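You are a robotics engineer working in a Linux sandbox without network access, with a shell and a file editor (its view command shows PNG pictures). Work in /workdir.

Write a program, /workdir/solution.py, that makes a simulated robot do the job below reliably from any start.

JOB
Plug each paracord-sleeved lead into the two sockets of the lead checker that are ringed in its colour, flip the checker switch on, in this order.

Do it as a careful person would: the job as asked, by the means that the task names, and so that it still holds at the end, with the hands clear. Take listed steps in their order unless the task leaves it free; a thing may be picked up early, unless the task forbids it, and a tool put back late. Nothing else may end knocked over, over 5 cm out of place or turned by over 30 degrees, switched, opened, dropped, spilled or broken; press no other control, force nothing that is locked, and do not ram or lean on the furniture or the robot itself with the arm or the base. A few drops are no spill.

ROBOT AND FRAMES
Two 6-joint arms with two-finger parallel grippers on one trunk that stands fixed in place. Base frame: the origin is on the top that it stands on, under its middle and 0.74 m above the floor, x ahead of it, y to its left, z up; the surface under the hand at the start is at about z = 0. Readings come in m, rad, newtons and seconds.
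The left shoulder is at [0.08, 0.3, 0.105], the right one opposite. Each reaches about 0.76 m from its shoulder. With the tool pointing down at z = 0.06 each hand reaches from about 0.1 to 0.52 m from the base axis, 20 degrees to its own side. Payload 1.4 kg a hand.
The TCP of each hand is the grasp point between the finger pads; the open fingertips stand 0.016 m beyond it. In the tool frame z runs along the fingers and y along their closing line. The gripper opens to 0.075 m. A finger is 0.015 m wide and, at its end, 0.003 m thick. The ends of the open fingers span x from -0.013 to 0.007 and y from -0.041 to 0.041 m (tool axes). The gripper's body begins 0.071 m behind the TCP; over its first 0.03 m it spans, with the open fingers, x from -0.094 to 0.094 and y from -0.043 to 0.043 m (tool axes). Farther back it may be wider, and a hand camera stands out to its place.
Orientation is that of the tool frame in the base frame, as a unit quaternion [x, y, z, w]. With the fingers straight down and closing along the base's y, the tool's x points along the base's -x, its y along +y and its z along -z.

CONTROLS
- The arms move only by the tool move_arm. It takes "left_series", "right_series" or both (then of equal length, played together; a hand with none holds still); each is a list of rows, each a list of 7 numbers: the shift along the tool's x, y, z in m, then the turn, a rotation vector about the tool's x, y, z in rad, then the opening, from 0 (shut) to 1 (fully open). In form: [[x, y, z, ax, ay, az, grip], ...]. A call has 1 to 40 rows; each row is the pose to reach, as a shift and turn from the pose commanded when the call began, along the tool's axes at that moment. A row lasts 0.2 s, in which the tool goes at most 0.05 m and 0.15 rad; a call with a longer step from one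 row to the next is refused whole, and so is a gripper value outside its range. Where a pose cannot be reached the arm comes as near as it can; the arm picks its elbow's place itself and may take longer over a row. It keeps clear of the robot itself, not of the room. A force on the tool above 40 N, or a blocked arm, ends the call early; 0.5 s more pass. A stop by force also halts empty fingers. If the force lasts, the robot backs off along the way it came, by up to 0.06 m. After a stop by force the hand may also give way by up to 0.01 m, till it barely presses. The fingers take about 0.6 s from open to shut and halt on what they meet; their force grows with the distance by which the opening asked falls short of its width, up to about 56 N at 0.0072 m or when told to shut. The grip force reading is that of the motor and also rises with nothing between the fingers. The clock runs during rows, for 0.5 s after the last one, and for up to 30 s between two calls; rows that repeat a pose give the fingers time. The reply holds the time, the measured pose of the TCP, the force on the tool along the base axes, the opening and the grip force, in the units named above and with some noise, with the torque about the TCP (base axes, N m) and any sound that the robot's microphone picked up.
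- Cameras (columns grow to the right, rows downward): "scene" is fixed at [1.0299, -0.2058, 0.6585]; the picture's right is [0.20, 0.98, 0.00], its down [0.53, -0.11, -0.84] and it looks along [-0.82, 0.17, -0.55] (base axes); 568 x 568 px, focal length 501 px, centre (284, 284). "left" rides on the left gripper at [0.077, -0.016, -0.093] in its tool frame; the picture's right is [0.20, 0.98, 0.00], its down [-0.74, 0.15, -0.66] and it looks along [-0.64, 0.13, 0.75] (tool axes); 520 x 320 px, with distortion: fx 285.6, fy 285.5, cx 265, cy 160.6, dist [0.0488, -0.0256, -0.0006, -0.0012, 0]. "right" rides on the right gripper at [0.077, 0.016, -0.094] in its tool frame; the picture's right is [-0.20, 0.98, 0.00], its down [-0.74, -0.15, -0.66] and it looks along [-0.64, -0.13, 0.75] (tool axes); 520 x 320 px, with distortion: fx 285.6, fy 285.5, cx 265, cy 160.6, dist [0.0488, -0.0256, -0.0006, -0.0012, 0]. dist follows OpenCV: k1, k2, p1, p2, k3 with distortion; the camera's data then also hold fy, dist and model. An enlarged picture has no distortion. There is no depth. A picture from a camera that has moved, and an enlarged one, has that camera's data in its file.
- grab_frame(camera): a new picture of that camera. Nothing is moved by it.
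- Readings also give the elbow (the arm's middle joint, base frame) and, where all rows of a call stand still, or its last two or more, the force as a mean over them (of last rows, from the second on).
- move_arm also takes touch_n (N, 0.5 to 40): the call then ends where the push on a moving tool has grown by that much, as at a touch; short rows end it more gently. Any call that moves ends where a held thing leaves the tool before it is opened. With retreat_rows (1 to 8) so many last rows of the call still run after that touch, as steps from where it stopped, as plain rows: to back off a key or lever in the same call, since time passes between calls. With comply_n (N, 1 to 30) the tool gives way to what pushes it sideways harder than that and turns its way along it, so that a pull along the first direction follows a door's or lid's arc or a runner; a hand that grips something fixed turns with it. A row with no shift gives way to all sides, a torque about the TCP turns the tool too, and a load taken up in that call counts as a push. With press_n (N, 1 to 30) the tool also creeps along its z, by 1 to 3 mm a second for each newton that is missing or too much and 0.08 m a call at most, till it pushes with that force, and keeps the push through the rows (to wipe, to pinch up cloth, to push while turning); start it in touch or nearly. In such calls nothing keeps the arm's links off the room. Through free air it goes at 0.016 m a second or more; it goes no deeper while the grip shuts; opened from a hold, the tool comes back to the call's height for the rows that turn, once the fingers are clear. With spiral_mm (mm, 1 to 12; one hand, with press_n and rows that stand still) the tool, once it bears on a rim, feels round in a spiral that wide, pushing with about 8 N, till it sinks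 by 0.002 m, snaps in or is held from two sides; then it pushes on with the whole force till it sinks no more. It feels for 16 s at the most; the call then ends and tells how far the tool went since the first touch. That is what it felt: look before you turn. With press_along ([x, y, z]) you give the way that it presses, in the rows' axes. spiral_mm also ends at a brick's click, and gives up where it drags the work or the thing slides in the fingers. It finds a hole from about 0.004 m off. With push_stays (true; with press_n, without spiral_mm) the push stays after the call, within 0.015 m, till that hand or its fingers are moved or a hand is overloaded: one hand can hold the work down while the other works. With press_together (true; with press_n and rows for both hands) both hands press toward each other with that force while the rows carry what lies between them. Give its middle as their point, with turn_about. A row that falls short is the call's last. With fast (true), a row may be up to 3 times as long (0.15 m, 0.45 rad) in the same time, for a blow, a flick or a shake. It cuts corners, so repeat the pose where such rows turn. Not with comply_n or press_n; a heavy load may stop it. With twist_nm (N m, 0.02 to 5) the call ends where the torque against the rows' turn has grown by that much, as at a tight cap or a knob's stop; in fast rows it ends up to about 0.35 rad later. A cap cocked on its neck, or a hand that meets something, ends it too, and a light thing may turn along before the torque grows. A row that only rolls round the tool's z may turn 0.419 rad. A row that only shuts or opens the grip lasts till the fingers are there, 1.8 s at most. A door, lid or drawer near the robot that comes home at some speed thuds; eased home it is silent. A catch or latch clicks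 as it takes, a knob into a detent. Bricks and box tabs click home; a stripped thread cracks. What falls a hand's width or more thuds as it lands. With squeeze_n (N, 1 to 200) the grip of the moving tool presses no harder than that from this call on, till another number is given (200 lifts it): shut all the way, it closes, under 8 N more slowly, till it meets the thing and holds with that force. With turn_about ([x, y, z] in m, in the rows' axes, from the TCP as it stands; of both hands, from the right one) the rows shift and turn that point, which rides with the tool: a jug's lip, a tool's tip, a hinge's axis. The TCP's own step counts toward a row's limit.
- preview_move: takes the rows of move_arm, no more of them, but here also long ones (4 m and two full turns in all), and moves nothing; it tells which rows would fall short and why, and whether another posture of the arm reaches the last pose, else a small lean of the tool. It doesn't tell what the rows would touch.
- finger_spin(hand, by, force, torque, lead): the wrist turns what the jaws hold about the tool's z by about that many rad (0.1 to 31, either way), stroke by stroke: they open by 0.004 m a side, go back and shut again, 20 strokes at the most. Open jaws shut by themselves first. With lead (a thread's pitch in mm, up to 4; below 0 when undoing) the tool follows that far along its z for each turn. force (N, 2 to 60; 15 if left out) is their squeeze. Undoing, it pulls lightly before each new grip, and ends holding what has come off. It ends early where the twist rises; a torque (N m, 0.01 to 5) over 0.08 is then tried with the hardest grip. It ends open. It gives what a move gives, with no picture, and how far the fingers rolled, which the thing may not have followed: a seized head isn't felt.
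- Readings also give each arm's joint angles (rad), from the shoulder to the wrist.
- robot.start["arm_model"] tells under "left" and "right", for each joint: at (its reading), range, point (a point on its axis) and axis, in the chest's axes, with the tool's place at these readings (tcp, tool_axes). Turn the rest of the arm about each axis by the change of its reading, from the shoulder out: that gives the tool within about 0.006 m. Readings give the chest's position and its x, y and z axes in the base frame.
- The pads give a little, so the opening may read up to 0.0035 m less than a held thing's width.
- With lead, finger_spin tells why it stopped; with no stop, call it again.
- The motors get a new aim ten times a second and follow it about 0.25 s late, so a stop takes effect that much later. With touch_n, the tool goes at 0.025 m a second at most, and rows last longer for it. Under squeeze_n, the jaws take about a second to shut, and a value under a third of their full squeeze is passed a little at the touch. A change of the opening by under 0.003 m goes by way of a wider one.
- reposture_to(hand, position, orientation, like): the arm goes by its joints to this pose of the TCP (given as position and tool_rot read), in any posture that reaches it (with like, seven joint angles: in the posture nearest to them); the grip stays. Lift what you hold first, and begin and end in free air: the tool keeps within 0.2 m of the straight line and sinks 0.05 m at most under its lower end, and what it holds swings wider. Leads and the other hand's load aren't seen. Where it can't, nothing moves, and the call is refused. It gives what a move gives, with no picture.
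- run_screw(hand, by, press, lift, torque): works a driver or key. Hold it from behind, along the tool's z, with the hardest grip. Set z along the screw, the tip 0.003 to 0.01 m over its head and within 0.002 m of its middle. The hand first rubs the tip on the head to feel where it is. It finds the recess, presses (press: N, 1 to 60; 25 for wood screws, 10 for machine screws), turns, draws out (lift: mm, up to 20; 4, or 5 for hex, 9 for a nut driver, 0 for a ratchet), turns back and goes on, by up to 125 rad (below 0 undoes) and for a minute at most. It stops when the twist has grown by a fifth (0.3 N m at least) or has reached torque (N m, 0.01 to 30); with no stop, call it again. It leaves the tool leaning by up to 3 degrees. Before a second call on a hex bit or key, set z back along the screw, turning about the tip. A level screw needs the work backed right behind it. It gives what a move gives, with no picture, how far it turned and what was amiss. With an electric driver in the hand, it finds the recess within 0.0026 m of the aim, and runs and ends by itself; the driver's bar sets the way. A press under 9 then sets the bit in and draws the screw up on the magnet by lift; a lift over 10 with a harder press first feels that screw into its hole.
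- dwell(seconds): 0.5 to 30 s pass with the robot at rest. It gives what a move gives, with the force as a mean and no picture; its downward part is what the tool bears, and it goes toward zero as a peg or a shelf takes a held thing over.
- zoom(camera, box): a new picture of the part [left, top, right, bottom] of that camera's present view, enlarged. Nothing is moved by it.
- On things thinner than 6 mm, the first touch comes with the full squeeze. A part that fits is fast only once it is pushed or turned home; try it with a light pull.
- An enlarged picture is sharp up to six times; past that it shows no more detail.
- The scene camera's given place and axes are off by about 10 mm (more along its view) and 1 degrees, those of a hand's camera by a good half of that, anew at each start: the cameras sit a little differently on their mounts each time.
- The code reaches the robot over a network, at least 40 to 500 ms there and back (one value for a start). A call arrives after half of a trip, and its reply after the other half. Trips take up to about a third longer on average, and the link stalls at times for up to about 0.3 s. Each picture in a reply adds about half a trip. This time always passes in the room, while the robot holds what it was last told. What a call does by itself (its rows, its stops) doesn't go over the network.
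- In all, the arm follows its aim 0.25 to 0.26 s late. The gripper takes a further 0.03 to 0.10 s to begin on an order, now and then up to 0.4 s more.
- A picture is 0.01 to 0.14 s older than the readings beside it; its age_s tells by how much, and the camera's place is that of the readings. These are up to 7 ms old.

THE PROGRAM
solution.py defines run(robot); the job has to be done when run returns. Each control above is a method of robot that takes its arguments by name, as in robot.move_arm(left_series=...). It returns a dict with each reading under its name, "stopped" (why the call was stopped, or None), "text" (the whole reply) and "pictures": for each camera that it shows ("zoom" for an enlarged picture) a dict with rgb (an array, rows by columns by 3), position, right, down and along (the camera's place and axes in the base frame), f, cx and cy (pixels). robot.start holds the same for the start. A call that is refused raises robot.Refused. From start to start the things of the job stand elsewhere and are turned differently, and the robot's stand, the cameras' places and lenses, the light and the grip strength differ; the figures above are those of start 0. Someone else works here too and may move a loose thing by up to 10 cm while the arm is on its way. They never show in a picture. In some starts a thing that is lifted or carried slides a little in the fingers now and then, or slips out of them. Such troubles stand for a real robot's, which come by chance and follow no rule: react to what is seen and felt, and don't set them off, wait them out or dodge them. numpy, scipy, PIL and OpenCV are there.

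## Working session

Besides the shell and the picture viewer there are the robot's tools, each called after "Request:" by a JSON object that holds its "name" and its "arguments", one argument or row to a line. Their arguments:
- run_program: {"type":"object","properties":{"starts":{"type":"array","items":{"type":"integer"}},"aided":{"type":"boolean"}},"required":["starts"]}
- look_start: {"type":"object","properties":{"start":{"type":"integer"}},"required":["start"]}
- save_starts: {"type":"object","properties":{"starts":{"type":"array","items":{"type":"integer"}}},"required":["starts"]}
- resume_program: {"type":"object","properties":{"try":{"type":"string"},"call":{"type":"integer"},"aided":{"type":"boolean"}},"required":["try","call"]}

Start 0 reads:
clock: 0.0
left_position: [0.398, 0.2979, 0.1317]
left_tool_rot: [-0.003, 1.0, -0.002, 0.001]
left_ft_force: [1.0, 0.2, -0.5]
left_ft_torque: [-0.02, 0.0, 0.03]
left_gripper_width: 0.075
left_finger_force: 0.0
left_joint angles: [0.003, 0.433, 0.0, 1.269, 1.438, 1.567, 0.009]
left_elbow: [0.1903, 0.2971, 0.344]
right_position: [0.3983, -0.2977, 0.131]
right_tool_rot: [0.003, 1.0, 0.002, 0.002]
right_ft_force: [-0.1, 0.7, -0.3]
right_ft_torque: [-0.03, 0.03, -0.01]
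right_gripper_width: 0.0751
right_finger_force: 0.1
right_joint angles: [0.003, 0.433, 0.0, 1.271, 1.435, 1.567, 0.009]
right_elbow: [0.1913, -0.2994, 0.3463]
chest position: [0.0001, -0.0, 0.1051]
chest axes: [[1.0, 0.0, 0.0], [0.0, 1.0, 0.0], [0.0, 0.0, 1.0]]
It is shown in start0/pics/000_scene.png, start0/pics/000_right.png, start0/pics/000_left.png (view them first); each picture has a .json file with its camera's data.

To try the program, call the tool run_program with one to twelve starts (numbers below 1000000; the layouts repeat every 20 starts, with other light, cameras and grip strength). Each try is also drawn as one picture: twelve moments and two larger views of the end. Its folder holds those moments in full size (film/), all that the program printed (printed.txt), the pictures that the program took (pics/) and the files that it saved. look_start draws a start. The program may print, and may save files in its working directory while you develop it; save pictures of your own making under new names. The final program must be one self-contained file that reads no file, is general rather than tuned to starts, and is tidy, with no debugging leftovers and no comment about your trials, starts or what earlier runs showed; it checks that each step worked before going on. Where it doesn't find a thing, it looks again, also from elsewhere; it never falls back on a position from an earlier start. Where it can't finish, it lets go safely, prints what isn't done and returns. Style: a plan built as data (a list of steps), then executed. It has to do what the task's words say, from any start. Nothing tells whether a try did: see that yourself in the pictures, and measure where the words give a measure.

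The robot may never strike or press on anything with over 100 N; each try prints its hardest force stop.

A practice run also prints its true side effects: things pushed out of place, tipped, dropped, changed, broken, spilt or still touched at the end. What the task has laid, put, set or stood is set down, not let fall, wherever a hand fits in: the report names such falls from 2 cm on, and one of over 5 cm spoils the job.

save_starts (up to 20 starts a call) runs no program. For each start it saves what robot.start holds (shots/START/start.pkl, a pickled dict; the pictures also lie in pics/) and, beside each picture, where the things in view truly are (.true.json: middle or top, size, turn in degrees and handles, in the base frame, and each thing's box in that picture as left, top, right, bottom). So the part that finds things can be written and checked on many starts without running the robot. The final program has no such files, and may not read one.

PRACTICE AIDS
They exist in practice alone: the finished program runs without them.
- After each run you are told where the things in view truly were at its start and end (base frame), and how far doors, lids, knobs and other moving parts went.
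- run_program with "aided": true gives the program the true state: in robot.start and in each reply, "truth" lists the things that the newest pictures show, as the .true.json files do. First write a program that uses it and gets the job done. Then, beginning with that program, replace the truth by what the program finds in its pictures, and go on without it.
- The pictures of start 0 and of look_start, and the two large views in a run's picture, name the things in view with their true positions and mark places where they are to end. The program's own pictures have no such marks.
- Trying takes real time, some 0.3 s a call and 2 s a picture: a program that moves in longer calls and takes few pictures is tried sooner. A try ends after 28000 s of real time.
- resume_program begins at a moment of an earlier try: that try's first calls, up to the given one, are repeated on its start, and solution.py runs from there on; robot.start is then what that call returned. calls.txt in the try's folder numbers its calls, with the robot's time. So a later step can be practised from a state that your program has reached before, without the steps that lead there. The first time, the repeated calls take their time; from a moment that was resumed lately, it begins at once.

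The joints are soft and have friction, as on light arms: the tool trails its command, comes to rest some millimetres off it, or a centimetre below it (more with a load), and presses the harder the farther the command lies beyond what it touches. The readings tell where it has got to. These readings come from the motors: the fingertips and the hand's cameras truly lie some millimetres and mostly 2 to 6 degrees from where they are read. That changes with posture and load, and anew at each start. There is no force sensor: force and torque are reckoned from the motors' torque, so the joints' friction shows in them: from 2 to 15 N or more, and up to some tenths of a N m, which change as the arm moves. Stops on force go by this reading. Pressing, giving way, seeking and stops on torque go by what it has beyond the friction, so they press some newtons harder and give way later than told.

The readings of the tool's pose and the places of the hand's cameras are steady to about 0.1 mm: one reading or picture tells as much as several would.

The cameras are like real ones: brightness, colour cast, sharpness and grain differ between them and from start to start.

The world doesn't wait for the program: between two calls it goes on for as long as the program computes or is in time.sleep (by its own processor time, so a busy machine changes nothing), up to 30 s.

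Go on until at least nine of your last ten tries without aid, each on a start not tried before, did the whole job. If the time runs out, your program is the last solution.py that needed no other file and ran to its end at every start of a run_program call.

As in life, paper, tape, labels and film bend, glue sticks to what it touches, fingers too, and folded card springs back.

```bash
cd /workdir; ls -laR . | head -50; cat start0/pics/*.json; nproc; free -g
```

```text
.:
total 16
drwxr-xr-x  4 agent agent 4096 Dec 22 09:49 .
drwxr-xr-x 22 root  root  4096 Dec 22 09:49 ..
drwxr-xr-x  2 agent agent 4096 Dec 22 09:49 pics
drwxr-xr-x  3 agent agent 4096 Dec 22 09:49 start0

./pics:
total 8
drwxr-xr-x 2 agent agent 4096 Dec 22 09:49 .
drwxr-xr-x 4 agent agent 4096 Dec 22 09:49 ..

./start0:
total 12
drwxr-xr-x 3 agent agent 4096 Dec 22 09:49 .
drwxr-xr-x 4 agent agent 4096 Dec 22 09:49 ..
drwxr-xr-x 2 agent agent 4096 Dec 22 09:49 pics

./start0/pics:
total 824
drwxr-xr-x 2 agent agent   4096 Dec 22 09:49 .
drwxr-xr-x 3 agent agent   4096 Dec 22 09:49 ..
-rw-r--r-- 1 agent agent    279 Jan  1  1970 000_left.json
-rw-r--r-- 1 agent agent 192169 Jan  1  1970 000_left.png
-rw-r--r-- 1 agent agent    280 Jan  1  1970 000_right.json
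-rw-r--r-- 1 agent agent 210132 Jan  1  1970 000_right.png
-rw-r--r-- 1 agent agent    198 Jan  1  1970 000_scene.json
-rw-r--r-- 1 agent agent 414853 Jan  1  1970 000_scene.png
{"position": [0.3204, 0.2824, 0.2252], "right": [-0.2073, 0.9782, -0.0039], "down": [0.7371, 0.1589, 0.6568], "along": [0.6432, 0.1333, -0.7541], "f": 285.6, "cx": 265.0, "cy": 160.6, "fy": 285.5, "dist": [0.0488, -0.0256, -0.0006, -0.0012, 0], "model": "radial", "age_s": 0.089}{"position": [0.3209, -0.2812, 0.2246], "right": [0.2082, 0.9781, 0.0039], "down": [0.7361, -0.1593, 0.6578], "along": [0.6439, -0.1342, -0.7533], "f": 285.6, "cx": 265.0, "cy": 160.6, "fy": 285.5, "dist": [0.0488, -0.0256, -0.0006, -0.0012, 0], "model": "radial", "age_s": 0.094}{"position": [1.0299, -0.2058, 0.6585], "right": [0.2019, 0.9794, 0.0], "down": [0.5347, -0.1102, -0.8379], "along": [-0.8206, 0.1692, -0.5459], "f": 501.3, "cx": 284.0, "cy": 284.0, "age_s": 0.087}2
               total        used        free      shared  buff/cache   available
Mem:               3           0           3           0           0           3
Swap:              0           0           0
```

View /workdir/start0/pics/000_scene.png

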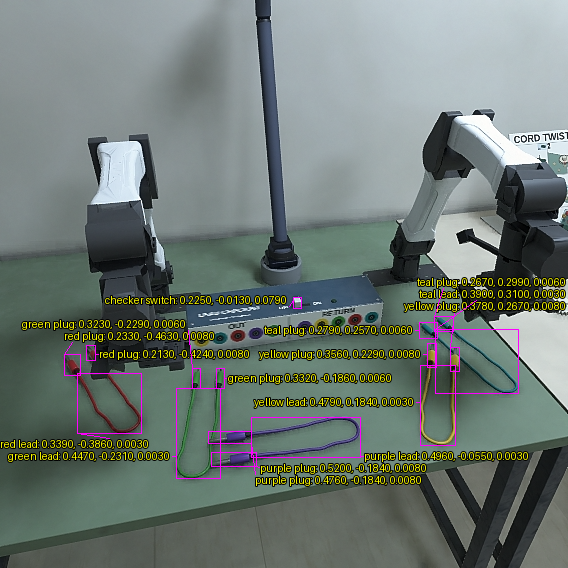

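View /workdir/start0/pics/000_right.png

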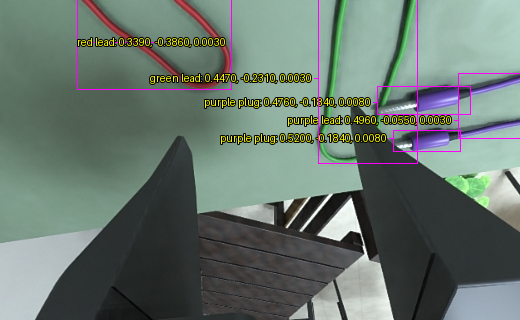

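View /workdir/start0/pics/000_left.png

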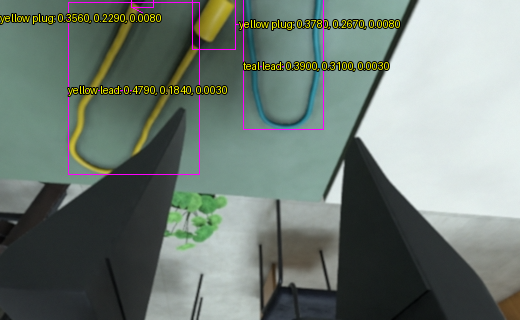

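Request:
{"name": "save_starts", "arguments": {
  "starts": [0,1,2,3,4,5,6,7,8,9,10,11,12,13,14,15,16,17,18,19]
}}

```text
shots/0: start.pkl, pics/000_scene.true.json, pics/000_right.true.json, pics/000_left.true.json
shots/1: start.pkl, pics/000_scene.true.json, pics/000_right.true.json, pics/000_left.true.json
shots/2: start.pkl, pics/000_scene.true.json, pics/000_right.true.json, pics/000_left.true.json
shots/3: start.pkl, pics/000_scene.true.json, pics/000_right.true.json, pics/000_left.true.json
shots/4: start.pkl, pics/000_scene.true.json, pics/000_right.true.json, pics/000_left.true.json
shots/5: start.pkl, pics/000_scene.true.json, pics/000_right.true.json, pics/000_left.true.json
shots/6: start.pkl, pics/000_scene.true.json, pics/000_right.true.json, pics/000_left.true.json
shots/7: start.pkl, pics/000_scene.true.json, pics/000_right.true.json, pics/000_left.true.json
shots/8: start.pkl, pics/000_scene.true.json, pics/000_right.true.json, pics/000_left.true.json
shots/9: start.pkl, pics/000_scene.true.json, pics/000_right.true.json, pics/000_left.true.json
shots/10: start.pkl, pics/000_scene.true.json, pics/000_right.true.json, pics/000_left.true.json
shots/11: start.pkl, pics/000_scene.true.json, pics/000_right.true.json, pics/000_left.true.json
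shots/12: start.pkl, pics/000_scene.true.json, pics/000_right.true.json, pics/000_left.true.json
shots/13: start.pkl, pics/000_scene.true.json, pics/000_right.true.json, pics/000_left.true.json
shots/14: start.pkl, pics/000_scene.true.json, pics/000_right.true.json, pics/000_left.true.json
shots/15: start.pkl, pics/000_scene.true.json, pics/000_right.true.json, pics/000_left.true.json
shots/16: start.pkl, pics/000_scene.true.json, pics/000_right.true.json, pics/000_left.true.json
shots/17: start.pkl, pics/000_scene.true.json, pics/000_right.true.json, pics/000_left.true.json
shots/18: start.pkl, pics/000_scene.true.json, pics/000_right.true.json, pics/000_left.true.json
shots/19: start.pkl, pics/000_scene.true.json, pics/000_right.true.json, pics/000_left.true.json
```

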